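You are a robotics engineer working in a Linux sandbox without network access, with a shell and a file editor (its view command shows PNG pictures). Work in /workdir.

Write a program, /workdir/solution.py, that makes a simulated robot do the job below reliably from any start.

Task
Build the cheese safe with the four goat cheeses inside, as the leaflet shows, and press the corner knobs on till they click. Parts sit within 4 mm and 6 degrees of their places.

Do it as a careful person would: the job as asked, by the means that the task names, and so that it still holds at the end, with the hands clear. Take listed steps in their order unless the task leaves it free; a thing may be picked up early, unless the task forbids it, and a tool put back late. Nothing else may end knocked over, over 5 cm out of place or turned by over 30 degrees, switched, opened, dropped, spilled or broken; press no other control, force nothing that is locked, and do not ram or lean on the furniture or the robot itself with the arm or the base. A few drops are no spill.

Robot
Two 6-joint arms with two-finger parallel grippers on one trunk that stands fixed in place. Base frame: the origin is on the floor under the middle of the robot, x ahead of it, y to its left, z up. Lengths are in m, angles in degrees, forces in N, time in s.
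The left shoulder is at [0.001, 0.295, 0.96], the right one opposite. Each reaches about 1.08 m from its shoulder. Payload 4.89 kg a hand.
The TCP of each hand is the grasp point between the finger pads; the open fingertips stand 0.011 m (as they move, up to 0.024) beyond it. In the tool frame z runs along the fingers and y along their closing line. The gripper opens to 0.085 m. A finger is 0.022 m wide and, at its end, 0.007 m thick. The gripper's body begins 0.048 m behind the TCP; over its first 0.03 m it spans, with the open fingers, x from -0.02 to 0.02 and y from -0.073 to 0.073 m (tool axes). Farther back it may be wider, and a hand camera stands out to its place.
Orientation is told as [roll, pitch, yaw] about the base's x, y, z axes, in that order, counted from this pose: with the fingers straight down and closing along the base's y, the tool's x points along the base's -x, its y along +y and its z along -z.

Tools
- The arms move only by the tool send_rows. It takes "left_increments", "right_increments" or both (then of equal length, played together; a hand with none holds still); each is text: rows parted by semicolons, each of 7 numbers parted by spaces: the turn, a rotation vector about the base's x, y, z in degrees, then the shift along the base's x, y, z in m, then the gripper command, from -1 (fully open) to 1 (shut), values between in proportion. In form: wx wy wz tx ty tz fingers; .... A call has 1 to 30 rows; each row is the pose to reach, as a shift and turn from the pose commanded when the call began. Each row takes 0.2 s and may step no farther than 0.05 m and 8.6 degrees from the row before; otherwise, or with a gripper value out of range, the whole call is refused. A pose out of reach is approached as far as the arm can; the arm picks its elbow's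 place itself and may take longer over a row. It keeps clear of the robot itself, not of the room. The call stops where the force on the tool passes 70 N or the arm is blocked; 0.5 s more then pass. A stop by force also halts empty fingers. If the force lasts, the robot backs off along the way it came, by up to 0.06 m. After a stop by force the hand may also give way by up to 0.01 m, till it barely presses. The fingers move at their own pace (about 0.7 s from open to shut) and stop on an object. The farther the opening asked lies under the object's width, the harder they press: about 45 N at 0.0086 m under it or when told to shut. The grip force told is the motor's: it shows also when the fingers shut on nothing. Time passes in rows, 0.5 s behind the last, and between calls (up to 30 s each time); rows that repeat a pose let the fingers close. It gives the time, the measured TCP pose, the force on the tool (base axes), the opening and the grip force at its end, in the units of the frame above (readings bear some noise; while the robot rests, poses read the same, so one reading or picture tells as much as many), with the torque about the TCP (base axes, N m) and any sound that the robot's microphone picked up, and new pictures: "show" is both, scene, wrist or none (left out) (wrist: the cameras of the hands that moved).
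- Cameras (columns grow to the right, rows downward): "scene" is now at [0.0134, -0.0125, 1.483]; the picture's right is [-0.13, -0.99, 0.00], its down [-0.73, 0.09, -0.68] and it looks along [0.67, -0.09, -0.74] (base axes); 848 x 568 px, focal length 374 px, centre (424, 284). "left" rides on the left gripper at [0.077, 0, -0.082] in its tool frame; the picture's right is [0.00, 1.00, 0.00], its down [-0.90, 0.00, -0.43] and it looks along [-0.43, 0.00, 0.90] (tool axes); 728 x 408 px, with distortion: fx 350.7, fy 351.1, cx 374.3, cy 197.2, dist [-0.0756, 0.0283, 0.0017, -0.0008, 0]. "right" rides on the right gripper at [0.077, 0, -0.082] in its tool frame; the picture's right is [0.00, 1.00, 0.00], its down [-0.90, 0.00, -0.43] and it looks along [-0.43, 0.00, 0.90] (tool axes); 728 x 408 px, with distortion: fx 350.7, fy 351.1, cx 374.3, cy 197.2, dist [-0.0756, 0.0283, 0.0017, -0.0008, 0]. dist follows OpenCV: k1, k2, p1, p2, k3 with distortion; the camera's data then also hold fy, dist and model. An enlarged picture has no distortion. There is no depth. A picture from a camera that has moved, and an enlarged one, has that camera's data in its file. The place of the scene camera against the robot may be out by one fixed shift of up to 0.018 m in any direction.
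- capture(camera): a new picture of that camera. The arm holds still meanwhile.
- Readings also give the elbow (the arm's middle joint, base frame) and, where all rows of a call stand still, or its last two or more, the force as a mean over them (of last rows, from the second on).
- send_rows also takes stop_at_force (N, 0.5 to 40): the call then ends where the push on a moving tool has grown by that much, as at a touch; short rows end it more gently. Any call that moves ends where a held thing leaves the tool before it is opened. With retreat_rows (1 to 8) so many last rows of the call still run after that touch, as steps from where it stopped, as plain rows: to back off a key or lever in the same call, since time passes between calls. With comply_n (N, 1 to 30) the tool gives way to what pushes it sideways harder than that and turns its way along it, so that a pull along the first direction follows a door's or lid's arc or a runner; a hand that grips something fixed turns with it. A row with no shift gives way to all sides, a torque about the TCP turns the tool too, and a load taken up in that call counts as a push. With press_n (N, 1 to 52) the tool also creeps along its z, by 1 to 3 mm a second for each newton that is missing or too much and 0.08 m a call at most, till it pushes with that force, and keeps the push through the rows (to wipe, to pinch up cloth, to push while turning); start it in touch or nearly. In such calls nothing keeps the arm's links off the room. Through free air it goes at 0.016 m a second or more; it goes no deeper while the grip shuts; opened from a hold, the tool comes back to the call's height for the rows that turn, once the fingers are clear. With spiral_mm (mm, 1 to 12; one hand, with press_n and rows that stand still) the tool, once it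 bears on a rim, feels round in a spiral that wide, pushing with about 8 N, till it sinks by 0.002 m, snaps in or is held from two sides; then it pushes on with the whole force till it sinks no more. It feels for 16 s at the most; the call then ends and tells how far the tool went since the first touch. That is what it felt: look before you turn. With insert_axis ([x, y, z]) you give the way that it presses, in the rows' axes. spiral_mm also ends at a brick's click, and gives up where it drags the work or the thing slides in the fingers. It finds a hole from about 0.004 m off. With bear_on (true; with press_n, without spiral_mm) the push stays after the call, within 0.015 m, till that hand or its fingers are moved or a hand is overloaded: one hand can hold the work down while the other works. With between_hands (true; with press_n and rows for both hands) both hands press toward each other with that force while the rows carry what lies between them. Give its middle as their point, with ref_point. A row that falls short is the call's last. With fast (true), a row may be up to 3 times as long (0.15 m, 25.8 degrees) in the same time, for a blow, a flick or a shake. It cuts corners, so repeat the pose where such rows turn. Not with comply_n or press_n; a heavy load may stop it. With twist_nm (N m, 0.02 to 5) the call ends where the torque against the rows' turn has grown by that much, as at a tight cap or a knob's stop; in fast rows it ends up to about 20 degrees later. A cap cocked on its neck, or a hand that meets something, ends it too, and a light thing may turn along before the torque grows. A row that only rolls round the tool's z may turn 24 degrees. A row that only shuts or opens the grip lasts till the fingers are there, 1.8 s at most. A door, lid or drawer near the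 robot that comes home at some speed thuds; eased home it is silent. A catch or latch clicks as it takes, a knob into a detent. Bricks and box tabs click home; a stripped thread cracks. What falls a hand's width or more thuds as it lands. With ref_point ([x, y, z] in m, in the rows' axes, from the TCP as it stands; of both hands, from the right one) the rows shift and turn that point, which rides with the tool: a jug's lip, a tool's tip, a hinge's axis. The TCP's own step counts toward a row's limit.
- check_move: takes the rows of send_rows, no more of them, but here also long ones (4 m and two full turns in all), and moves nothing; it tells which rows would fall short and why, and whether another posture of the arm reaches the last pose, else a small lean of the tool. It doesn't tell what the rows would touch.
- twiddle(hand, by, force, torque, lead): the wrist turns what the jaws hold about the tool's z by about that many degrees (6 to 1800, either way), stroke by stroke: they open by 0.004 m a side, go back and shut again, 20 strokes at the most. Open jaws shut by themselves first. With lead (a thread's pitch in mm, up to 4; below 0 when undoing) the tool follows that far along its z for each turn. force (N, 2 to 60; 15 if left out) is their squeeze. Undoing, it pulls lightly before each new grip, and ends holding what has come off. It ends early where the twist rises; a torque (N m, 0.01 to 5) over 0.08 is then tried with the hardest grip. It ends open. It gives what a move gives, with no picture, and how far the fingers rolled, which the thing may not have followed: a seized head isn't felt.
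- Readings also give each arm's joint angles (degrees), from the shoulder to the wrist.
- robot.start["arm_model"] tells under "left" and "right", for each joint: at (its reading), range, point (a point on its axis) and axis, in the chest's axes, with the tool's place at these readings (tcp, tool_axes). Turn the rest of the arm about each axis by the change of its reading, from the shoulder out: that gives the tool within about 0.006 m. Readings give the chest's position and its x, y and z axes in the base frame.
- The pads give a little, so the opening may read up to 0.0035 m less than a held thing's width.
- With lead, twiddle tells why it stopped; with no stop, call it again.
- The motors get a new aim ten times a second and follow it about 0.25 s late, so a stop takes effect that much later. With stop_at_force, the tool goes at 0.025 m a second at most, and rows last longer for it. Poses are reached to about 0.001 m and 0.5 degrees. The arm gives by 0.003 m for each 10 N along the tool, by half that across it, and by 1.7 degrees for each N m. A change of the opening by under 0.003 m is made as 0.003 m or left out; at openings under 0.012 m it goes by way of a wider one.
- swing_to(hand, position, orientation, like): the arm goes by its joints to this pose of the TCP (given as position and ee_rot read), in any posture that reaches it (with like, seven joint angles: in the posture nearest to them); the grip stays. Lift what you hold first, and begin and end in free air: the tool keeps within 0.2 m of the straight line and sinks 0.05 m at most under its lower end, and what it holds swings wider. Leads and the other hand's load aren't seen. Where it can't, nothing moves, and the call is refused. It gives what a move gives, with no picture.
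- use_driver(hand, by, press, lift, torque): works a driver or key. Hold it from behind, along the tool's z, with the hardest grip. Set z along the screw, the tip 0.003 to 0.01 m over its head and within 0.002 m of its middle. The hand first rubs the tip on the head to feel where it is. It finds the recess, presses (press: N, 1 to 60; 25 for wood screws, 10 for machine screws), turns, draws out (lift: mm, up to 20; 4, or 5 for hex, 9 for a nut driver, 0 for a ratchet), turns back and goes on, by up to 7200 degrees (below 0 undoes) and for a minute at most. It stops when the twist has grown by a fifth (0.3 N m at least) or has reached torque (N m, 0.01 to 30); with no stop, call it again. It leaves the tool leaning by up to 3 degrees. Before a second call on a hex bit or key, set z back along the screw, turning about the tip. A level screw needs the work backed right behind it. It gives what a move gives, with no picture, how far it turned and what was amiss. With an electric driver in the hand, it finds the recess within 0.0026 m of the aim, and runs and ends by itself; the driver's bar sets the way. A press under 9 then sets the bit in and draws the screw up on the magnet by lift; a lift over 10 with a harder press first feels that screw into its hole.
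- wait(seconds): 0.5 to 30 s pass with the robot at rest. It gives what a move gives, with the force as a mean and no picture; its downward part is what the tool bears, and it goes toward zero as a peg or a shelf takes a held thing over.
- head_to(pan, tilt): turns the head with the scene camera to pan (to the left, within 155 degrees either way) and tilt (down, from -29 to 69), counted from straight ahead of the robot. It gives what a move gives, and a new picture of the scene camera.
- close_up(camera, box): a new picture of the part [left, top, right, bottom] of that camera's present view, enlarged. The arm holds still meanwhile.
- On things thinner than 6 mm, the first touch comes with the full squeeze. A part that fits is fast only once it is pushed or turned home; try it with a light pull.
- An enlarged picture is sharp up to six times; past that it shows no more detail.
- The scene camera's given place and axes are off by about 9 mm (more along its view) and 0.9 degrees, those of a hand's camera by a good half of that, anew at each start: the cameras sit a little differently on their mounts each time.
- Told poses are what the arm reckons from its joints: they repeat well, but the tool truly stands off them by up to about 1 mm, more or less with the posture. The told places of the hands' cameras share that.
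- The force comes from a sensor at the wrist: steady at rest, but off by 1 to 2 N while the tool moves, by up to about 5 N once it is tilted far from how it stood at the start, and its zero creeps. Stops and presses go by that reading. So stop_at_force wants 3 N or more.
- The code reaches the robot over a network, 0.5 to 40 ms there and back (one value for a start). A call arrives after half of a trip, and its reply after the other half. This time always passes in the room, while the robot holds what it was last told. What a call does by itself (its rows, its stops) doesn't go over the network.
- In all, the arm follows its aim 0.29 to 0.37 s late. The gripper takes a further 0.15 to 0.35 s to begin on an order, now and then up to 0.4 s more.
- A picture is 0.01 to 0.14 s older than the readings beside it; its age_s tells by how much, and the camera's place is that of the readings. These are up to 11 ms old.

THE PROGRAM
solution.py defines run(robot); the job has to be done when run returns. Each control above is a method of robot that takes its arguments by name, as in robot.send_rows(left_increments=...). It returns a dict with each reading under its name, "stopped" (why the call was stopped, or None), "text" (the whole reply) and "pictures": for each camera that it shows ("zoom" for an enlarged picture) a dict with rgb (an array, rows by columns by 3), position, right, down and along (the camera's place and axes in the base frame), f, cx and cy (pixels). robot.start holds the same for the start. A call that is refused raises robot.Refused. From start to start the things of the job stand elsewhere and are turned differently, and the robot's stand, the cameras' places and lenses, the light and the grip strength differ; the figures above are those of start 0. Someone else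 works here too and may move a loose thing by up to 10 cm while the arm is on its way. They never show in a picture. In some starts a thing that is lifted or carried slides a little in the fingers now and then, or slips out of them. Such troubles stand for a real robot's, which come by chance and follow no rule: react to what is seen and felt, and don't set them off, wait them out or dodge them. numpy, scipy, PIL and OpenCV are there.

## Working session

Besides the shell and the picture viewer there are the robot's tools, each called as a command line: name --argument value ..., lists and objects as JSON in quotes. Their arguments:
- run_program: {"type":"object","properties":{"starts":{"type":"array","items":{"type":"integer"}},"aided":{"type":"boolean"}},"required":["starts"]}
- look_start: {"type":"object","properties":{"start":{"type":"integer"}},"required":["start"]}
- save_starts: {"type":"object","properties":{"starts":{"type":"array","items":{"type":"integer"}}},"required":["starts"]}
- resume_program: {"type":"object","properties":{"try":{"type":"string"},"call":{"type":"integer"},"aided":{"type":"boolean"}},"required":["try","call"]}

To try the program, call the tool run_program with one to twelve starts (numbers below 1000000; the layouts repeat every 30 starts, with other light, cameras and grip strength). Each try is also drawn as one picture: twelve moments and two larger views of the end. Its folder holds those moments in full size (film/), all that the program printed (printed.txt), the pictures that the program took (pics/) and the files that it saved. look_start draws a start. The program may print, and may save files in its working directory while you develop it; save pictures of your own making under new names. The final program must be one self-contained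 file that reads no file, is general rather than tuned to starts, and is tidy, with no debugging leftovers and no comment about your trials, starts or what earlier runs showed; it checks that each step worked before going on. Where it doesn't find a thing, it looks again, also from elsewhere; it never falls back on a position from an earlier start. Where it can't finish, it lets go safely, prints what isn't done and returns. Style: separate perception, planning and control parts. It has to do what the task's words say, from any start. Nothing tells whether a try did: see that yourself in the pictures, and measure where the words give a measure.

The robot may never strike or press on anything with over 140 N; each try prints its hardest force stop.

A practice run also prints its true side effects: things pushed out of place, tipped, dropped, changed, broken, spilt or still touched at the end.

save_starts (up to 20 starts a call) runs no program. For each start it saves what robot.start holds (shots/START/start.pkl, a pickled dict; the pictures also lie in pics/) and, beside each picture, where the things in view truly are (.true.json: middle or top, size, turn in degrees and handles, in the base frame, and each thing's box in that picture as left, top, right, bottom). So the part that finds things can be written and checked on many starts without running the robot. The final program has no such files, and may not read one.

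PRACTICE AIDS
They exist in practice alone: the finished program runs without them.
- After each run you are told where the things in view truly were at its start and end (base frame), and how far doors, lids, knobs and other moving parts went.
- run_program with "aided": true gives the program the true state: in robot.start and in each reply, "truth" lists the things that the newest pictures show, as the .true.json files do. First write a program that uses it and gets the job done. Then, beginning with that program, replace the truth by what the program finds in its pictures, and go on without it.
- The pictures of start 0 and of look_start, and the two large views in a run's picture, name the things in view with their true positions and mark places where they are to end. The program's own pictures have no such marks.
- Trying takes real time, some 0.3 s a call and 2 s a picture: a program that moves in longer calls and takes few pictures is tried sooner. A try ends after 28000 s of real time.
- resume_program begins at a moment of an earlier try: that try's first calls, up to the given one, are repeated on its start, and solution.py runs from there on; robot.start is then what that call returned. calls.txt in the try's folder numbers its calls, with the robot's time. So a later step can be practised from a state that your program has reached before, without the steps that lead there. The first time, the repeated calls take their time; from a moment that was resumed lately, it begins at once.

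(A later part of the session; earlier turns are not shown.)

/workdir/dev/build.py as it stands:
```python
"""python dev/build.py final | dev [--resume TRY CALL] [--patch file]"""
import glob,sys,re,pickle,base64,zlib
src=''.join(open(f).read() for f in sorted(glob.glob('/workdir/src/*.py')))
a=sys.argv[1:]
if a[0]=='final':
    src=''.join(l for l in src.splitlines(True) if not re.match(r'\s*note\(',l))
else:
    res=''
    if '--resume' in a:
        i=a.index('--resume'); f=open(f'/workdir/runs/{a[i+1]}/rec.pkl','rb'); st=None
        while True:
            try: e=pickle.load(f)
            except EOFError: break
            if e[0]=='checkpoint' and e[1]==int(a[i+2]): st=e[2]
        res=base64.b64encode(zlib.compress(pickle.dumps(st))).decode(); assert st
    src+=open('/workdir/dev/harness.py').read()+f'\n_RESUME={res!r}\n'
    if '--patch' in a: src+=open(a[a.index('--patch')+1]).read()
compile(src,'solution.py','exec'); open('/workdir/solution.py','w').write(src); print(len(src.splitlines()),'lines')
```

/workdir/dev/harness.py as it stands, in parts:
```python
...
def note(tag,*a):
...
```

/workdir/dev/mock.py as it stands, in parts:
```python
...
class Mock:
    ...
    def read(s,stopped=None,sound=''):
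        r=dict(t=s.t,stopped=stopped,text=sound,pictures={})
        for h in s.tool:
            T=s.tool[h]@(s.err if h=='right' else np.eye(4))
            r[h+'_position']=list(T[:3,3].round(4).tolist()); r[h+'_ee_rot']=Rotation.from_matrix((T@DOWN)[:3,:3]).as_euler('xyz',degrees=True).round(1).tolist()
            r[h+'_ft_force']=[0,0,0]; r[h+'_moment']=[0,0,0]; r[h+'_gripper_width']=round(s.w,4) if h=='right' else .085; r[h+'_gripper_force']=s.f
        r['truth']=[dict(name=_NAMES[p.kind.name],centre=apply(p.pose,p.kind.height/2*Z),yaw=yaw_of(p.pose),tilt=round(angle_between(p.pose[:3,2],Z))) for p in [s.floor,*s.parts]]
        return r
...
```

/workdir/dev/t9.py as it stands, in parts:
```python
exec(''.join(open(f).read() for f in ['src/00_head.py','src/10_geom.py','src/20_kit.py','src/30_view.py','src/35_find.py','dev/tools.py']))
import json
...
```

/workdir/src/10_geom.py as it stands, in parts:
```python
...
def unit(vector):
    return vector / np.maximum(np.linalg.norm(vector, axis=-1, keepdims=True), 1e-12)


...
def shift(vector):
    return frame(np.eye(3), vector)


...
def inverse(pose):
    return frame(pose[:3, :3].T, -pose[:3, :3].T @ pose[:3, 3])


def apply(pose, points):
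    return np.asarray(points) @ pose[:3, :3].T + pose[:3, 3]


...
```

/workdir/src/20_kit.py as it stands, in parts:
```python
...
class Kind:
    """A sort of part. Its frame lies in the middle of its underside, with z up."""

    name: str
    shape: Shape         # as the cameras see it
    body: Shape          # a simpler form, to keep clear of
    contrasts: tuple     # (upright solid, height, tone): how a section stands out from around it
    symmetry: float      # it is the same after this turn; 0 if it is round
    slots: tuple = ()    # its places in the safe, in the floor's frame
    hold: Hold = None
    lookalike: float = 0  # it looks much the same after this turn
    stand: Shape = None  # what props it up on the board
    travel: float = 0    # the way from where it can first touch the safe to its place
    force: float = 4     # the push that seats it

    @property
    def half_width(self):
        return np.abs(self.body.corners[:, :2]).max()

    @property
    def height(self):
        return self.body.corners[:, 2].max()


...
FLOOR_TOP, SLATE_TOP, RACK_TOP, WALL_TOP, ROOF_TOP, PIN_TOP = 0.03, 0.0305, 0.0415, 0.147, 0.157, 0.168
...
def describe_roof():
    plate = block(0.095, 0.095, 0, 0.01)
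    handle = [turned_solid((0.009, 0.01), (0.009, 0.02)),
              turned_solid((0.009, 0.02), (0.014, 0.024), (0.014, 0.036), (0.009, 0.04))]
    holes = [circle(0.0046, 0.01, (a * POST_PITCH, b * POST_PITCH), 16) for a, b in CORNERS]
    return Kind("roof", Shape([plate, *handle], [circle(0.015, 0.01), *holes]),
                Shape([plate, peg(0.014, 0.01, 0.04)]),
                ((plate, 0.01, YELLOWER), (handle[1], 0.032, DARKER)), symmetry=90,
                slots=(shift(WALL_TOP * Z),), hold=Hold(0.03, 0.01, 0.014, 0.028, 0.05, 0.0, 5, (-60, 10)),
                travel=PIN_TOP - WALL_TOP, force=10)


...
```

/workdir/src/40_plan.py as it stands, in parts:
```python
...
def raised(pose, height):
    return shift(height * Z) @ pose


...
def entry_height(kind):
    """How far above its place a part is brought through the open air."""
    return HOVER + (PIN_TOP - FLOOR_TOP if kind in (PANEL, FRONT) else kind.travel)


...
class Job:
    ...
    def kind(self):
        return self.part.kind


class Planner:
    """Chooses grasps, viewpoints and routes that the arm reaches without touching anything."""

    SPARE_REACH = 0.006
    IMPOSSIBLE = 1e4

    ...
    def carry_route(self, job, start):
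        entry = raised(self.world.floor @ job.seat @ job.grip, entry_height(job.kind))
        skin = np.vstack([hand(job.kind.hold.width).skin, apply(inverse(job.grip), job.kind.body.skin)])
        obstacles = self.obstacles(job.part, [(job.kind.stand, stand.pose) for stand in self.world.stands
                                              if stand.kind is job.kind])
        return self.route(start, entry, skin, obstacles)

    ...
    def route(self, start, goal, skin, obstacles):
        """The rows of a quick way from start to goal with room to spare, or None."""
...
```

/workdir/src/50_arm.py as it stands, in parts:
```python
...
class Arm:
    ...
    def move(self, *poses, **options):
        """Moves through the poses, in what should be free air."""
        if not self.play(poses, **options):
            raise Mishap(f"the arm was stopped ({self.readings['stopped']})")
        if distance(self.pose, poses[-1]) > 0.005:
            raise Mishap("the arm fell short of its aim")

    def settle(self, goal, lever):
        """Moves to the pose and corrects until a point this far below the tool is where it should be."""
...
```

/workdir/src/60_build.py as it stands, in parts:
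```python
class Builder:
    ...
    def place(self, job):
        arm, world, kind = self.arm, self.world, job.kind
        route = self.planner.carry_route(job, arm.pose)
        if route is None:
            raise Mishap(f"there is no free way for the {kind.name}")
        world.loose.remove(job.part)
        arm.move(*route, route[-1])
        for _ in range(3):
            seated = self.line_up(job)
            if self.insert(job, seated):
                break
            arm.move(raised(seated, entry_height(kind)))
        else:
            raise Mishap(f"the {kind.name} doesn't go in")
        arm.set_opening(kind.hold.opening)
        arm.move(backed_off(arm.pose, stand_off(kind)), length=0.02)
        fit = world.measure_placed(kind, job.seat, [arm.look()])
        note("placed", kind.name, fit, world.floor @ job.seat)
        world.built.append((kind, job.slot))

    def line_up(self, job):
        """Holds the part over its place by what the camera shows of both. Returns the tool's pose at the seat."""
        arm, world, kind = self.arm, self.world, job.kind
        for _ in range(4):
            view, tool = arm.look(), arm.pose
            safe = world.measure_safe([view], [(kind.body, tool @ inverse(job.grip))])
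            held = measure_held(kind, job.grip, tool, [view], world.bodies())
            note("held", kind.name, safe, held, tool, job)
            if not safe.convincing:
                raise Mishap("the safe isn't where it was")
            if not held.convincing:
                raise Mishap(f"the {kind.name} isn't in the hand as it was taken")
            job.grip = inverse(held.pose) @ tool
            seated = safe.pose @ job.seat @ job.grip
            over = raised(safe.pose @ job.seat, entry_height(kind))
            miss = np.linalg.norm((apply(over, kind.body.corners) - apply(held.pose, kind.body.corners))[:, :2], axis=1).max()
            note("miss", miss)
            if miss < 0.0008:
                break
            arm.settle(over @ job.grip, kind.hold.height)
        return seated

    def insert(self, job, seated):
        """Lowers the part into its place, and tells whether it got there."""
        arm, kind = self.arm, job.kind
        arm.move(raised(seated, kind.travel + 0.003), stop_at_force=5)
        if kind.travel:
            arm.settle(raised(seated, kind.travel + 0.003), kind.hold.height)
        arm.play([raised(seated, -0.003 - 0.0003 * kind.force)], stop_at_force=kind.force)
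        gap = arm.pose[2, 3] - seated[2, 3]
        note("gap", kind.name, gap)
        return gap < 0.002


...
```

```bash
cd /workdir; python - <<'E'
s=open('src/20_kit.py').read()
s=s.replace("0.05, 0.0, 5, (-60, 10))","0.05, 0.0, 5, (-60, -30))")
s=s.replace("    force: float = 4     # the push that seats it\n","    force: float = 4     # the push that seats it\n    aside: float = 0     # how far off its place it is held for the camera to see past it\n")
s=s.replace("travel=PIN_TOP - WALL_TOP, force=10)","travel=PIN_TOP - WALL_TOP, force=10, aside=0.1)")
open('src/20_kit.py','w').write(s)
s=open('src/40_plan.py').read()
s=s.replace('''        return self.part.kind

''','''        return self.part.kind

    def hover(self, floor):
        """The tool's pose from which the camera sees both the part and its place."""
        above = raised(floor @ self.seat @ self.grip, entry_height(self.kind))
        return shift(-self.kind.aside * unit(above[:3, 0] * (X + Y))) @ above

''')
s=s.replace('''        entry = raised(self.world.floor @ job.seat @ job.grip, entry_height(job.kind))
''','').replace("return self.route(start, entry, skin, obstacles)","return self.route(start, job.hover(self.world.floor), skin, obstacles)")
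open('src/40_plan.py','w').write(s)
s=open('src/60_build.py').read()
old=s[s.index("            seated = safe.pose @ job.seat @ job.grip\n"):s.index("    def insert(")]
new='''            hover = job.hover(safe.pose)
            corners = apply(inverse(job.grip), kind.body.corners)
            miss = np.linalg.norm((apply(hover, corners) - apply(tool, corners))[:, :2], axis=1).max()
            note("miss", miss)
            if miss < 0.0008:
                break
            arm.settle(hover, kind.hold.height)
        return safe.pose @ job.seat @ job.grip

'''
s=s.replace(old,new)
s=s.replace("        arm.move(raised(seated, kind.travel + 0.003), stop_at_force=5)\n","        if kind.aside:\n            arm.move(raised(seated, entry_height(kind)))\n        arm.move(raised(seated, kind.travel + 0.003), stop_at_force=5)\n")
s=s.replace("            arm.move(raised(seated, entry_height(kind)))\n        else:","            arm.move(raised(seated, entry_height(kind)), job.hover(world.floor))\n        else:")
open('src/60_build.py','w').write(s)
E
(python dev/mock.py 1 | cut -c1-300); cut -c1-250 /tmp/mock/log.txt | grep -v '^   #' | tail -n 40
```

```text
mount (0.8 2.7 1.3 mm; -0.3 0.3 0.1) q 0.99 floor [ 0.805  -0.263   0.7416] err(0.0 0.0 -0.4; yaw 90.1 tilt 0)
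found {'rack': 1, 'chees': 4, 'post': 4, 'gauze': 3, 'front': 1, 'roof': 1, 'knob': 4}
end: calls 273 t 308.00000000000017 cpu 113
MOCK RESULT all in place clicks 4
== call 195 t 224 cpu 89 built 13
  job roof 0 0 245 -40 46.6005
 loose roof q 0.95/1493 (0.1 0.1 0.0 mm; 0.0 0.0 -0.1) err(-0.1 0.1 -0.3; yaw 0.0 tilt 0)
 held roof safe q 0.94/338 err(-0.0 0.2 -0.4; yaw -0.0 tilt 0) held q 0.96/1716 vs grip (-0.2 -0.0 -0.1 mm; 0.1 0.1 0.0) vs seat (-42.6 -91.1 32.8 mm; 0.1 0.0 -0.2) err(-0.2 0.1 -0.3; yaw 0.0 tilt 0)
  miss 0.0009
 held roof safe q 0.91/337 err(0.0 0.2 -0.4; yaw -0.0 tilt 0) held q 0.96/1716 vs grip (0.0 -0.0 -0.0 mm; 0.0 -0.0 -0.0) vs seat (-42.3 -90.4 33.0 mm; 0.0 -0.1 0.1) err(-0.2 0.1 -0.3; yaw 0.0 tilt 0)
  miss 0.0005
  gap roof -0.0
 placed roof q 0.95/1372 (-0.1 -0.1 0.1 mm; 0.0 -0.1 0.0) err(0.0 0.2 -0.4; yaw -0.0 tilt 0)
== call 212 t 243 cpu 93 built 14
  job knob 3 0 255 0 0.7822
 loose knob q 1.00/144 (-0.2 -0.0 -0.0 mm; 0.0 0.0 -0.0) err(-0.2 -0.1 -0.2; yaw 0.1 tilt 0)
 held knob safe q 0.96/2493 err(-0.1 -0.0 -0.3; yaw 0.0 tilt 0) held q 1.00/132 vs grip (-0.1 -0.0 0.0 mm; -0.0 0.0 0.0) vs seat (-0.2 0.3 22.9 mm; -0.0 0.1 -0.2) err(-0.2 -0.2 -0.2; yaw 0.0 tilt 0)
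  miss 0.0003
  gap knob 0.0
 placed knob q 1.00/84 (-0.2 -0.1 0.1 mm; 0.0 -0.0 0.0) err(-0.1 -0.0 -0.4; yaw 0.3 tilt 0)
== call 226 t 258 cpu 97 built 15
  job knob 0 0 255 0 0.0254
 loose knob q 1.00/144 (-0.2 -0.1 0.0 mm; 0.0 0.0 -0.0) err(-0.2 -0.2 -0.4; yaw 0.1 tilt 0)
 held knob safe q 0.99/799 err(-0.2 -0.1 -0.3; yaw -0.0 tilt 0) held q 1.00/126 vs grip (-0.1 -0.1 0.0 mm; -0.0 -0.0 -0.0) vs seat (-0.1 0.2 22.7 mm; -0.2 0.2 0.0) err(-0.2 -0.3 -0.3; yaw 0.0 tilt 0)
  miss 0.0003
  gap knob -0.0001
 placed knob q 1.00/84 (0.1 -0.1 0.0 mm; 0.0 -0.0 -0.0) err(-0.2 -0.1 -0.4; yaw 0.1 tilt 0)
== call 242 t 273 cpu 100 built 16
  job knob 1 0 330 5 8.7693
 loose knob q 1.00/147 (0.1 -0.2 0.0 mm; 0.0 0.0 0.0) err(0.2 -0.2 -0.4; yaw 0.1 tilt 0)
 held knob safe q 1.00/665 err(0.1 -0.3 -0.3; yaw 0.0 tilt 0) held q 1.00/135 vs grip (-0.0 -0.2 0.0 mm; -0.0 0.0 -0.0) vs seat (-0.7 0.3 23.0 mm; -0.1 -0.2 -0.1) err(0.2 -0.3 -0.3; yaw 0.2 tilt 0)
  miss 0.0008
 held knob safe q 1.00/671 err(0.2 -0.3 -0.4; yaw 0.0 tilt 0) held q 0.98/135 vs grip (0.0 0.0 0.0 mm; -0.0 0.0 0.0) vs seat (-0.0 -0.0 22.9 mm; 0.1 -0.0 0.1) err(0.2 -0.3 -0.3; yaw 0.2 tilt 0)
  miss 0.0001
  gap knob 0.0
 placed knob q 1.00/90 (-0.0 0.0 -0.0 mm; 0.0 -0.0 0.0) err(0.2 -0.3 -0.4; yaw 0.2 tilt 0)
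== call 258 t 291 cpu 107 built 17
  job knob 2 0 0 5 6.518
 loose knob q 1.00/147 (0.2 -0.1 0.0 mm; 0.0 0.0 0.0) err(0.3 -0.1 -0.3; yaw 0.1 tilt 0)
 held knob safe q 0.94/1150 err(0.2 -0.2 -0.2; yaw 0.0 tilt 0) held q 1.00/129 vs grip (-0.0 -0.1 -0.0 mm; 0.0 -0.0 -0.0) vs seat (0.0 -0.5 23.0 mm; -0.1 0.3 0.1) err(0.4 -0.1 -0.3; yaw 0.1 tilt 0)
  miss 0.0006
  gap knob -0.0001
 placed knob q 1.00/93 (-0.0 -0.0 0.1 mm; 0.0 0.0 -0.0) err(0.2 -0.1 -0.4; yaw 0.0 tilt 0)
end: calls 273 t 308.00000000000017 cpu 113
```

```bash
cd /workdir; python dev/build.py dev
```

```text
1494 lines
```

run_program --starts '[201,202,203]' --aided true

```text
start 201: the program ran to its end; ended at 64 s after 37 calls; force stops 0; side effects: cheese cage cheese2 is still touched; picture: runs/008_start201/film.png
truly, at the start (base frame, m): cheese safe floor middle [0.792, -0.261, 0.757], turned -46.0 degrees; drying rack middle [0.657, 0.027, 0.776], turned -46.0 degrees; goat cheese middle [0.822, -0.441, 0.753], turned -46.0 degrees; goat cheese middle [0.879, -0.498, 0.753], turned -46.0 degrees; goat cheese middle [0.935, -0.556, 0.753], turned -46.0 degrees; goat cheese middle [0.991, -0.613, 0.753], turned -46.0 degrees; grooved post middle [0.869, -0.389, 0.82], turned -46.0 degrees; grooved post middle [0.907, -0.428, 0.82], turned -46.0 degrees; grooved post middle [0.912, -0.347, 0.82], turned -46.0 degrees; grooved post middle [0.95, -0.386, 0.82], turned -46.0 degrees; gauze panel middle [0.455, -0.006, 0.801], turned 44.0 degrees; gauze panel middle [0.494, -0.046, 0.801], turned 44.0 degrees; gauze panel middle [0.534, -0.086, 0.801], turned 44.0 degrees; front panel middle [0.576, -0.129, 0.801], turned 44.0 degrees; safe roof middle [1.066, -0.468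, 0.762], turned -46.0 degrees; corner knob middle [0.579, -0.197, 0.753], turned -46.0 degrees
truly, at the end (base frame, m): cheese safe floor middle [0.792, -0.261, 0.757], turned -46.0 degrees; drying rack middle [0.792, -0.261, 0.806], turned -46.0 degrees; goat cheese middle [0.822, -0.441, 0.753], turned -46.0 degrees; goat cheese middle [0.879, -0.498, 0.753], turned -46.0 degrees; goat cheese middle [0.933, -0.526, 0.753], turned -44.0 degrees; goat cheese middle [0.991, -0.613, 0.753], turned -46.0 degrees; grooved post middle [0.869, -0.389, 0.82], turned -46.0 degrees; grooved post middle [0.907, -0.428, 0.82], turned -46.0 degrees; grooved post middle [0.912, -0.347, 0.82], turned -46.0 degrees; grooved post middle [0.95, -0.386, 0.82], turned -46.0 degrees; gauze panel middle [0.455, -0.006, 0.801], turned 44.0 degrees; gauze panel middle [0.494, -0.046, 0.801], turned 44.0 degrees; gauze panel middle [0.534, -0.086, 0.801], turned 44.0 degrees; front panel middle [0.576, -0.129, 0.801], turned 44.0 degrees; safe roof middle [1.066, -0.468, 0.762], turned -46.0 degrees; corner knob middle [0.579, -0.197, 0.753], turned -46.0 degrees
mount (0.5 2.8 1.3 mm; -0.0 -0.3 0.2) q 0.92 floor [ 0.7917 -0.2618  0.7443] err(-0.7 -0.4 2.3; yaw 90.5 tilt 0)
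found {'rack': 1, 'chees': 4, 'post': 3, 'gauze': 3, 'front': 1, 'roof': 1, 'knob': 4}
Not finished: the arm was stopped (stopped in row 2 (right hand): the force on the tool changed by as much as was asked; the commanded pose now lies on the row's line, as far along as the tool got).
end: calls 37 t 63.7 cpu 21

start 202: the program ran to its end; ended at 76 s after 48 calls; force stops 0; side effects: cheese cage cheese1 is still touched; picture: runs/008_start202/film.png
truly, at the start (base frame, m): cheese safe floor middle [0.829, -0.267, 0.757], turned -45.0 degrees; drying rack middle [0.691, 0.019, 0.776], turned -45.0 degrees; goat cheese middle [0.861, -0.448, 0.753], turned -45.0 degrees; goat cheese middle [0.917, -0.504, 0.753], turned -45.0 degrees; goat cheese middle [0.974, -0.561, 0.753], turned -45.0 degrees; goat cheese middle [1.03, -0.617, 0.753], turned -45.0 degrees; grooved post middle [0.906, -0.395, 0.82], turned -45.0 degrees; grooved post middle [0.945, -0.433, 0.82], turned -45.0 degrees; grooved post middle [0.949, -0.352, 0.82], turned -45.0 degrees; grooved post middle [0.988, -0.391, 0.82], turned -45.0 degrees; gauze panel middle [0.489, -0.016, 0.801], turned 45.0 degrees; gauze panel middle [0.529, -0.055, 0.801], turned 45.0 degrees; gauze panel middle [0.569, -0.095, 0.801], turned 45.0 degrees; front panel middle [0.612, -0.138, 0.801], turned 45.0 degrees; safe roof middle [1.105, -0.472, 0.762], turned -45.0 degrees; corner knob middle [0.614, -0.206, 0.753], turned -45.0 degrees
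truly, at the end (base frame, m): cheese safe floor middle [0.829, -0.267, 0.757], turned -45.0 degrees; drying rack middle [0.829, -0.268, 0.806], turned -45.0 degrees; goat cheese middle [0.861, -0.448, 0.753], turned -45.0 degrees; goat cheese middle [0.915, -0.504, 0.754], turned -45.0 degrees; goat cheese middle [0.974, -0.561, 0.753], turned -45.0 degrees; goat cheese middle [1.03, -0.617, 0.753], turned -45.0 degrees; grooved post middle [0.906, -0.395, 0.82], turned -45.0 degrees; grooved post middle [0.945, -0.433, 0.82], turned -45.0 degrees; grooved post middle [0.949, -0.352, 0.82], turned -45.0 degrees; grooved post middle [0.988, -0.391, 0.82], turned -45.0 degrees; gauze panel middle [0.489, -0.016, 0.801], turned 45.0 degrees; gauze panel middle [0.529, -0.055, 0.801], turned 45.0 degrees; gauze panel middle [0.569, -0.095, 0.801], turned 45.0 degrees; front panel middle [0.612, -0.138, 0.801], turned 45.0 degrees; safe roof middle [1.105, -0.472, 0.762], turned -45.0 degrees; corner knob middle [0.614, -0.206, 0.753], turned -45.0 degrees
mount (2.4 6.3 13.6 mm; -0.2 -0.4 -0.2) q 0.96 floor [ 0.827  -0.2678  0.7426] err(-1.9 0.9 0.6; yaw 90.0 tilt 0)
found {'rack': 1, 'chees': 4, 'post': 3, 'gauze': 3, 'front': 1, 'roof': 1, 'knob': 4}
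Not finished: the arm was stopped (stopped in row 1 (right hand): the held thing left the tool; the commanded pose is now the measured one).
end: calls 48 t 76.4 cpu 19

start 203: the program ran to its end; ended at 293 s after 222 calls; force stops 0; side effects: cheese cage panel2 is still touched; picture: runs/008_start203/film.png
truly, at the start (base frame, m): cheese safe floor middle [0.811, -0.278, 0.757], turned -45.0 degrees; drying rack middle [0.672, 0.008, 0.776], turned -45.0 degrees; goat cheese middle [0.843, -0.459, 0.753], turned -45.0 degrees; goat cheese middle [0.9, -0.515, 0.753], turned -45.0 degrees; goat cheese middle [0.957, -0.572, 0.753], turned -45.0 degrees; goat cheese middle [1.013, -0.628, 0.753], turned -45.0 degrees; grooved post middle [0.889, -0.406, 0.82], turned -45.0 degrees; grooved post middle [0.928, -0.444, 0.82], turned -45.0 degrees; grooved post middle [0.931, -0.363, 0.82], turned -45.0 degrees; grooved post middle [0.97, -0.402, 0.82], turned -45.0 degrees; gauze panel middle [0.471, -0.028, 0.801], turned 45.0 degrees; gauze panel middle [0.51, -0.067, 0.801], turned 45.0 degrees; gauze panel middle [0.55, -0.107, 0.801], turned 45.0 degrees; front panel middle [0.593, -0.15, 0.801], turned 45.0 degrees; safe roof middle [1.087, -0.483, 0.762], turned -45.0 degrees; corner knob middle [0.596, -0.217, 0.753], turned -45.0 degrees
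truly, at the end (base frame, m): cheese safe floor middle [0.811, -0.278, 0.757], turned -45.0 degrees; drying rack middle [0.811, -0.278, 0.806], turned -45.0 degrees; goat cheese middle [0.811, -0.325, 0.794], turned -45.0 degrees; goat cheese middle [0.811, -0.232, 0.794], turned -45.0 degrees; goat cheese middle [0.857, -0.278, 0.794], turned -45.0 degrees; goat cheese middle [0.764, -0.279, 0.794], turned -45.0 degrees; grooved post middle [0.917, -0.278, 0.831], turned 136.0 degrees; grooved post middle [0.705, -0.279, 0.831], turned -45.0 degrees; grooved post middle [0.811, -0.172, 0.831], turned -45.0 degrees; grooved post middle [0.811, -0.384, 0.831], turned 45.0 degrees; gauze panel middle [0.471, -0.028, 0.801], turned 45.0 degrees; gauze panel middle [0.51, -0.067, 0.801], turned 45.0 degrees; gauze panel middle [0.767, -0.217, 0.969], turned 45.0 degrees; front panel middle [0.593, -0.15, 0.801], turned 45.0 degrees; safe roof middle [1.087, -0.483, 0.762], turned -45.0 degrees; corner knob middle [0.596, -0.217, 0.753], turned -45.0 degrees
mount (-0.2 4.5 -4.1 mm; 0.1 -0.4 0.2) q 0.89 floor [ 0.8088 -0.2788  0.7422] err(-2.0 0.9 0.1; yaw 90.2 tilt 0)
found {'rack': 1, 'chees': 4, 'post': 4, 'gauze': 3, 'front': 1, 'roof': 1, 'knob': 4}
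Not finished: the arm was stopped (stopped in row 1 (right hand): the force on the tool changed by as much as was asked; the commanded pose now lies on the row's line, as far along as the tool got).
end: calls 222 t 293.3 cpu 44
```

```bash
cd /workdir; cut -c1-260 runs/008_start201/log.txt; echo; cut -c1-260 runs/008_start202/log.txt | tail -n 45
```

```text
   #1 2.5 send_rows n1  [0.5227, -0.4182, 1.0696] [0.0, 0.0, -0.1] F [-0.2, -0.1, -0.2] M [0.02, -0.03, 0.0] w 0.0851 0.1  
   #2 capture
  board [0.01, 0.36]
   #3 5.5 send_rows n8  [0.7115, -0.1784, 0.99] [0.0, -20.1, -45.3] F [-1.0, -0.3, 0.1] M [-0.01, -0.15, 0.04] w 0.0851 0.0  
   #4 capture
   #5 8.3 send_rows n9  [0.9412, -0.5007, 0.9893] [0.0, -9.8, 14.5] F [-0.7, -0.4, 0.3] M [0.03, -0.08, 0.01] w 0.0851 0.1  
   #6 capture
   #7 12.0 send_rows n15  [0.8173, -0.2857, 0.9894] [0.0, 0.0, 134.6] F [-1.3, -1.1, -0.9] M [0.18, -0.2, 0.0] w 0.0851 0.1  
   #8 capture
   #9 15.0 send_rows n11  [0.783, -0.2864, 0.9905] [0.0, 0.1, 44.5] F [-0.7, -0.3, 0.0] M [0.06, -0.08, 0.0] w 0.0851 0.1  
   #10 capture
   #11 17.1 send_rows n7  [0.5715, -0.0724, 0.9896] [-0.2, -0.3, 44.6] F [0.2, -0.6, 0.5] M [0.09, 0.02, 0.01] w 0.0851 0.0  
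   #12 capture
mount (0.5 2.8 1.3 mm; -0.0 -0.3 0.2) q 0.92 floor [ 0.7917 -0.2618  0.7443] err(-0.7 -0.4 2.3; yaw 90.5 tilt 0)
  board [0.01, 0.36]
  found front panel 0.512 0.8193 2710.0344
  found gauze panel 0.5277 0.927 1266.5306
  found gauze panel 0.4738 0.8965 1189.4125
  found gauze panel 0.5265 0.7998 1084.4288
  found roof 0.48 0.8497 3159.6366
  found rack 0.8648 0.7656 7260.6274
  found cheese 0.8634 0.9344 366.0
  found cheese 0.8514 0.9333 315.0
  found cheese 0.8801 0.8529 408.0
  found cheese 0.8314 0.8929 252.0
  found post 0.4879 0.8909 1815.0
  found post 0.3338 0.8533 1902.0
  found post 0.3995 0.6168 1323.0
  found post 0.407 0.5779 2175.0
  found knob 0.8134 1.0 234.0
  found knob 0.8461 0.9667 270.0
  found knob 0.779 1.0 234.0
  found knob 0.8152 0.9405 252.0
found {'rack': 1, 'chees': 4, 'post': 3, 'gauze': 3, 'front': 1, 'roof': 1, 'knob': 4}
   front panel [-0.25   -0.0618  0.0004] -90.1 err(0.8 -4.2 2.2; yaw -179.6 tilt 0)
   gauze panel [-0.4179 -0.0617  0.0002] 90.0 err(-0.5 -0.5 2.0; yaw 0.5 tilt 0)
   gauze panel [-0.3621 -0.0614  0.0001] 90.0 err(-0.1 -0.4 1.9; yaw 0.4 tilt 0)
   gauze panel [-0.306  -0.0524 -0.0002] 90.1 err(8.5 0.0 1.6; yaw 0.6 tilt 0)
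   roof [0.3399 0.0503 0.0006] -0.0 err(0.6 -1.0 2.9; yaw 0.5 tilt 0)
   rack [-0.3001  0.1054  0.0001] -0.1 err(0.4 -0.7 2.9; yaw 0.3 tilt 0)
   cheese [ 0.2294 -0.1051  0.0008] 0.0 err(-0.4 -1.9 3.1; yaw 0.5 tilt 0)
   cheese [ 0.1501 -0.1052  0.0001] 0.0 err(0.9 -1.2 2.4; yaw 0.5 tilt 0)
   cheese [ 0.3101 -0.1048  0.0002] -0.0 err(-0.3 -1.0 2.5; yaw 0.5 tilt 0)
   cheese [ 0.39   -0.1047  0.0001] -0.0 err(-0.2 -0.9 2.4; yaw 0.5 tilt 0)
   post [0.1448 0.0248 0.001 ] 1.6 err(-0.3 -1.3 3.8; yaw 2.1 tilt 0)
   post [ 0.1997 -0.035   0.0011] -0.3 err(0.3 -0.8 3.9; yaw 0.1 tilt 0)
   post [0.1986 0.0312 0.0001] 1.8 err(-0.8 5.3 2.9; yaw 2.3 tilt 0)
   knob [-0.1401 -0.0478  0.0004] 0.0 err(55.1 58.7 3.2; yaw 0.5 tilt 0)
   knob [-0.1401 -0.1077  0.0004] 0.0 err(55.2 -1.2 3.2; yaw 0.5 tilt 0)
   knob [-0.195  -0.0478  0.0005] -0.0 err(0.2 58.7 3.3; yaw 0.5 tilt 0)
   knob [-0.195  -0.1077  0.0005] -0.0 err(0.2 -1.2 3.3; yaw 0.5 tilt 0)
== call 12 t 17 cpu 18 built 0
  job rack 0 0 90 0 0.0546
   #13 35.8 send_rows n4  [0.6571, 0.0264, 0.8728] [0.0, 0.3, 44.7] F [-0.2, -0.4, 0.9] M [0.09, -0.03, -0.01] w 0.04 0.1  
   #14 capture
 loose rack q 0.87/4960 (0.1 0.2 -0.1 mm; 0.0 0.0 0.1) err(0.5 -0.5 2.8; yaw 0.4 tilt 0)
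   #15 38.6 send_rows n2 {'stop_at_force': 4} [0.6567, 0.0256, 0.8193] [0.3, -0.2, 44.1] F [-0.4, -1.3, 0.1] M [0.19, -0.05, 0.0] w 0.04 0.0  
   #16 40.1 send_rows n1  [0.6568, 0.0256, 0.8193] [0.3, -0.3, 44.1] F [-0.4, -1.5, 0.1] M [0.2, -0.05, 0.02] w 0.016 26.4  
   #17 41.1 send_rows n2  [0.6568, 0.0255, 0.8307] [0.3, -0.2, 44.1] F [0.1, -1.0, -0.5] M [0.15, 0.02, 0.0] w 0.016 27.0  
   #18 44.6 send_rows n13  [0.791, -0.2623, 0.8619] [-0.1, -0.4, 44.2] F [-1.1, -0.7, -0.7] M [0.11, -0.14, -0.01] w 0.016 26.9  
   #19 capture
 held rack safe q 0.97/1216 err(0.2 -0.6 2.1; yaw 0.4 tilt 0) held q 0.91/5210 vs grip (0.2 -0.4 0.0 mm; 0.2 -0.1 0.4) vs seat (0.4 -0.8 12.3 mm; 0.2 -0.2 0.1) err(0.4 -1.5 2.4; yaw -0.4 tilt 0)
  miss 0.0011
   #20 45.5 send_rows n1  [0.7924, -0.261, 0.8618] [0.3, -0.2, 44.2] F [-0.3, -0.6, -1.1] M [0.07, -0.03, 0.0] w 0.016 26.6  
   #21 46.5 send_rows n1  [0.7912, -0.2621, 0.8616] [0.1, 0.1, 44.2] F [-0.4, -1.1, -0.7] M [0.15, -0.03, 0.0] w 0.016 26.7  
   #22 47.3 send_rows n1  [0.7918, -0.2612, 0.8617] [-0.1, -0.4, 44.2] F [0.6, -1.3, -1.0] M [0.18, 0.09, 0.01] w 0.016 27.1  
   #23 48.2 send_rows n1  [0.792, -0.2611, 0.8616] [0.3, -0.2, 43.7] F [-0.5, -0.6, -0.4] M [0.09, -0.06, 0.0] w 0.016 26.8  
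   #24 capture
 held rack safe q 0.99/1224 err(0.3 -0.7 2.1; yaw 0.5 tilt 0) held q 0.92/5224 vs grip (0.2 -0.1 0.2 mm; 0.0 -0.1 -0.0) vs seat (-0.2 0.5 12.2 mm; 0.1 0.1 -0.4) err(0.1 -1.7 2.3; yaw 0.1 tilt 0)
  miss 0.0011
   #25 49.1 send_rows n1  [0.7919, -0.2622, 0.8613] [0.3, -0.2, 44.2] F [-0.2, 0.0, -0.2] M [-0.01, -0.01, -0.01] w 0.016 26.5  
   #26 49.9 send_rows n1  [0.7912, -0.261, 0.8614] [0.0, 0.3, 44.2] F [-0.4, -0.9, -0.7] M [0.12, -0.04, 0.0] w 0.016 27.2  
   #27 50.8 send_rows n1  [0.7921, -0.2613, 0.8623] [0.3, -0.2, 44.2] F [-0.6, -0.9, -0.5] M [0.12, -0.09, -0.01] w 0.016 26.6  
   #28 51.6 send_rows n1  [0.7921, -0.2609, 0.8607] [0.3, -0.2, 44.2] F [-0.8, -0.5, -0.8] M [0.08, -0.1, 0.0] w 0.016 26.6  
   #29 capture
 held rack safe q 0.96/1236 err(0.3 -0.7 1.9; yaw 0.5 tilt 0) held q 0.91/5245 vs grip (0.2 -0.2 -0.3 mm; -0.0 -0.1 -0.0) vs seat (-0.1 0.6 11.2 mm; 0.0 -0.0 0.1) err(0.2 -1.6 2.0; yaw -0.5 tilt 0)
  miss 0.0007
   #30 52.6 send_rows n1 {'stop_at_force': 5} [0.7919, -0.2619, 0.8524] [0.3, -0.1, 44.2] F [-0.8, 0.0, 0.0] M [-0.01, -0.11, -0.01] w 0.016 27.0  
   #31 53.8 send_rows n1 {'stop_at_force': 4} [0.792, -0.262, 0.8491] [0.2, -0.2, 43.8] F [0.1, -0.7, 0.1] M [0.06, -0.02, -0.01] w 0.016 27.1 stopped in row 1 (right hand): the force on the tool changed by as much as was asked; the  
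  gap rack -0.0004
   #32 55.2 send_rows n1  [0.792, -0.262, 0.8491] [0.2, -0.2, 43.8] F [0.3, -1.0, -0.7] M [0.14, 0.06, 0.01] w 0.0396 0.1  
   #33 56.4 send_rows n3  [0.7916, -0.2615, 0.9025] [0.2, -0.2, 43.8] F [0.3, -0.4, -0.5] M [0.06, 0.04, -0.02] w 0.0396 0.1  
   #34 capture
 placed rack q 0.90/4958 (0.1 0.1 -0.5 mm; 0.2 0.1 -0.1) err(0.3 -0.6 3.3; yaw 0.5 tilt 0)
== call 34 t 56 cpu 19 built 1
  job cheese 0 0 45 0 8.6995
   #35 61.1 send_rows n11  [0.9342, -0.5566, 0.8229] [0.0, 0.0, -0.5] F [0.1, -0.5, -0.3] M [0.04, 0.02, 0.0] w 0.0619 0.1  
   #36 capture
 loose cheese q 0.95/342 (-0.1 0.3 -0.4 mm; 0.0 0.0 -0.0) err(-0.4 -0.7 2.0; yaw 0.5 tilt 0)
   #37 63.7 send_rows n2 {'stop_at_force': 4} [0.9338, -0.5569, 0.7818] [0.2, 0.1, -0.4] F [-1.0, -1.9, 0.6] M [0.23, -0.13, 0.01] w 0.0619 0.1 stopped in row 2 (right hand): the force on the tool changed by as much as was asked; the  
end: calls 37 t 63.7 cpu 21

   #18 47.3 send_rows n13  [0.8271, -0.2666, 0.8602] [0.0, -0.1, 44.8] F [0.0, 0.6, -0.3] M [-0.1, 0.02, 0.0] w 0.016 32.4  
   #19 capture
 held rack safe q 0.99/1114 err(-0.8 -1.4 0.5; yaw 0.0 tilt 0) held q 0.91/5748 vs grip (-0.7 -0.0 0.2 mm; 0.0 0.1 -0.2) vs seat (-1.5 0.1 13.0 mm; 0.1 0.1 -0.4) err(-0.8 -1.2 0.6; yaw -0.4 tilt 0)
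  miss 0.0021
   #20 48.2 send_rows n1  [0.8279, -0.2682, 0.8586] [0.0, -0.1, 45.3] F [-0.1, 0.6, -0.3] M [-0.09, -0.03, 0.0] w 0.016 32.6  
   #21 49.1 send_rows n1  [0.828, -0.2672, 0.8593] [-0.6, 0.0, 45.3] F [0.0, 0.0, -0.7] M [-0.02, 0.01, -0.01] w 0.016 32.9  
   #22 49.9 send_rows n1  [0.8281, -0.2673, 0.859] [0.2, -0.1, 45.3] F [0.4, 0.3, -0.5] M [-0.05, 0.05, -0.01] w 0.016 33.2  
   #23 50.8 send_rows n1  [0.8278, -0.2681, 0.8596] [-0.5, 0.0, 45.3] F [0.2, 0.1, -0.4] M [-0.02, 0.03, -0.02] w 0.016 33.0  
   #24 capture
 held rack safe q 1.00/817 err(-0.7 -1.3 0.8; yaw 0.0 tilt 0) held q 0.92/5729 vs grip (-0.0 0.2 0.4 mm; 0.0 -0.0 0.0) vs seat (0.6 -0.5 12.5 mm; -0.0 -0.4 0.1) err(-1.1 -0.9 1.4; yaw 0.1 tilt 0)
  miss 0.0009
   #25 51.7 send_rows n1  [0.8282, -0.2674, 0.8584] [0.2, -0.1, 44.8] F [-0.2, 0.2, -0.4] M [-0.02, -0.03, -0.01] w 0.016 32.1  
   #26 52.6 send_rows n1  [0.8281, -0.2681, 0.8594] [-0.1, 0.3, 45.3] F [0.2, 0.0, -0.4] M [-0.02, 0.06, -0.01] w 0.016 32.6  
   #27 53.4 send_rows n1  [0.8279, -0.2671, 0.8593] [-0.2, -0.4, 45.3] F [0.0, -0.2, -0.2] M [0.04, 0.0, -0.02] w 0.016 33.5  
   #28 54.3 send_rows n1  [0.8278, -0.2684, 0.8592] [-0.1, 0.3, 45.3] F [-0.1, 0.1, -0.4] M [-0.02, 0.01, -0.01] w 0.016 33.0  
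   #29 capture
 held rack safe q 1.00/820 err(-1.0 -1.4 1.0; yaw -0.0 tilt 0) held q 0.91/5707 vs grip (-0.3 0.1 -0.2 mm; 0.0 0.0 -0.0) vs seat (0.3 -0.8 11.8 mm; -0.3 0.0 0.1) err(-0.7 -0.5 0.7; yaw 0.1 tilt 0)
  miss 0.001
   #30 55.2 send_rows n1  [0.8276, -0.2683, 0.859] [-0.1, -0.4, 45.3] F [-0.4, -0.2, -0.2] M [0.02, -0.06, 0.01] w 0.016 33.1  
   #31 56.0 send_rows n1  [0.8281, -0.267, 0.8594] [-0.1, 0.2, 44.9] F [-0.1, -0.1, -0.3] M [0.02, -0.01, 0.0] w 0.016 32.8  
   #32 56.9 send_rows n1  [0.8282, -0.2683, 0.8592] [-0.1, 0.1, 45.4] F [0.1, -0.3, -0.3] M [0.04, 0.03, 0.0] w 0.016 32.4  
   #33 57.7 send_rows n1  [0.8281, -0.2681, 0.8597] [-0.1, 0.1, 44.9] F [0.0, -0.1, -0.3] M [0.03, 0.01, 0.01] w 0.016 32.7  
   #34 capture
 held rack safe q 1.00/1003 err(-1.0 -1.3 0.6; yaw -0.1 tilt 0) held q 0.91/5750 vs grip (0.0 -0.2 0.0 mm; -0.0 -0.0 0.0) vs seat (0.3 -0.5 12.7 mm; -0.2 -0.0 -0.2) err(-1.4 -0.9 0.3; yaw -0.3 tilt 0)
  miss 0.0008
   #35 58.7 send_rows n1  [0.8278, -0.2676, 0.8592] [-0.2, -0.5, 45.3] F [0.1, 0.1, -0.2] M [-0.02, 0.02, -0.01] w 0.016 32.6  
   #36 59.5 send_rows n1  [0.8278, -0.2674, 0.8589] [-0.1, 0.3, 45.3] F [0.1, 0.1, 0.1] M [-0.05, 0.03, 0.01] w 0.016 32.9  
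   #37 60.4 send_rows n1  [0.8283, -0.2684, 0.8592] [-0.1, -0.4, 44.8] F [0.0, 0.4, -0.4] M [-0.06, 0.01, -0.02] w 0.016 32.5  
   #38 61.2 send_rows n1  [0.8286, -0.2672, 0.8592] [0.2, -0.1, 45.3] F [0.3, 0.2, -0.1] M [-0.03, 0.04, -0.01] w 0.016 32.9  
   #39 62.4 send_rows n1 {'stop_at_force': 5} [0.8276, -0.2682, 0.8498] [-0.4, -0.1, 44.9] F [0.0, -0.2, -0.1] M [0.01, 0.02, -0.01] w 0.016 32.9  
   #40 63.5 send_rows n1 {'stop_at_force': 4} [0.8282, -0.268, 0.8466] [-0.2, 0.0, 45.1] F [0.1, -0.4, 0.8] M [0.04, 0.07, 0.0] w 0.016 32.5 stopped in row 1 (right hand): the force on the tool changed by as much as was asked; the  
  gap rack -0.0004
   #41 64.7 send_rows n1  [0.8282, -0.268, 0.8467] [-0.2, 0.0, 45.1] F [0.0, -0.2, 0.6] M [0.02, 0.03, -0.02] w 0.0396 0.0  
   #42 66.0 send_rows n3  [0.8279, -0.2683, 0.9007] [-0.2, 0.0, 45.1] F [-0.2, 0.0, -0.3] M [-0.02, -0.01, -0.01] w 0.0396 0.1  
   #43 capture
 placed rack q 0.89/5185 (0.5 -0.5 -0.2 mm; -0.1 0.1 -0.2) err(-1.7 -0.6 1.6; yaw -0.1 tilt 0)
== call 43 t 66 cpu 18 built 1
  job cheese 1 0 135 0 8.7447
   #44 71.0 send_rows n11  [0.9154, -0.5056, 0.8216] [0.0, 0.0, 89.9] F [0.0, 0.4, 0.3] M [-0.09, 0.0, -0.01] w 0.0616 0.1  
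   #45 capture
 loose cheese q 1.00/369 (-0.2 0.6 0.1 mm; 0.0 0.0 0.0) err(-0.6 -1.2 1.2; yaw 0.0 tilt 0)
   #46 73.8 send_rows n2 {'stop_at_force': 4} [0.9153, -0.5045, 0.768] [0.0, 0.0, 89.9] F [-0.2, 0.1, 0.6] M [0.01, -0.02, 0.01] w 0.0616 0.1  
   #47 75.8 send_rows n1  [0.9152, -0.5045, 0.7684] [0.0, 0.0, 89.9] F [-0.1, 0.1, 0.8] M [-0.01, 0.0, 0.01] w 0.0491 0.0  
   #48 76.4 send_rows n2  [0.9152, -0.5043, 0.7724] [0.0, 0.0, 89.9] F [-0.4, 0.3, 0.4] M [-0.07, -0.05, -0.03] w 0.05 3.3 stopped in row 1 (right hand): the held thing left the tool; the commanded pose is now the 
end: calls 48 t 76.4 cpu 19
```

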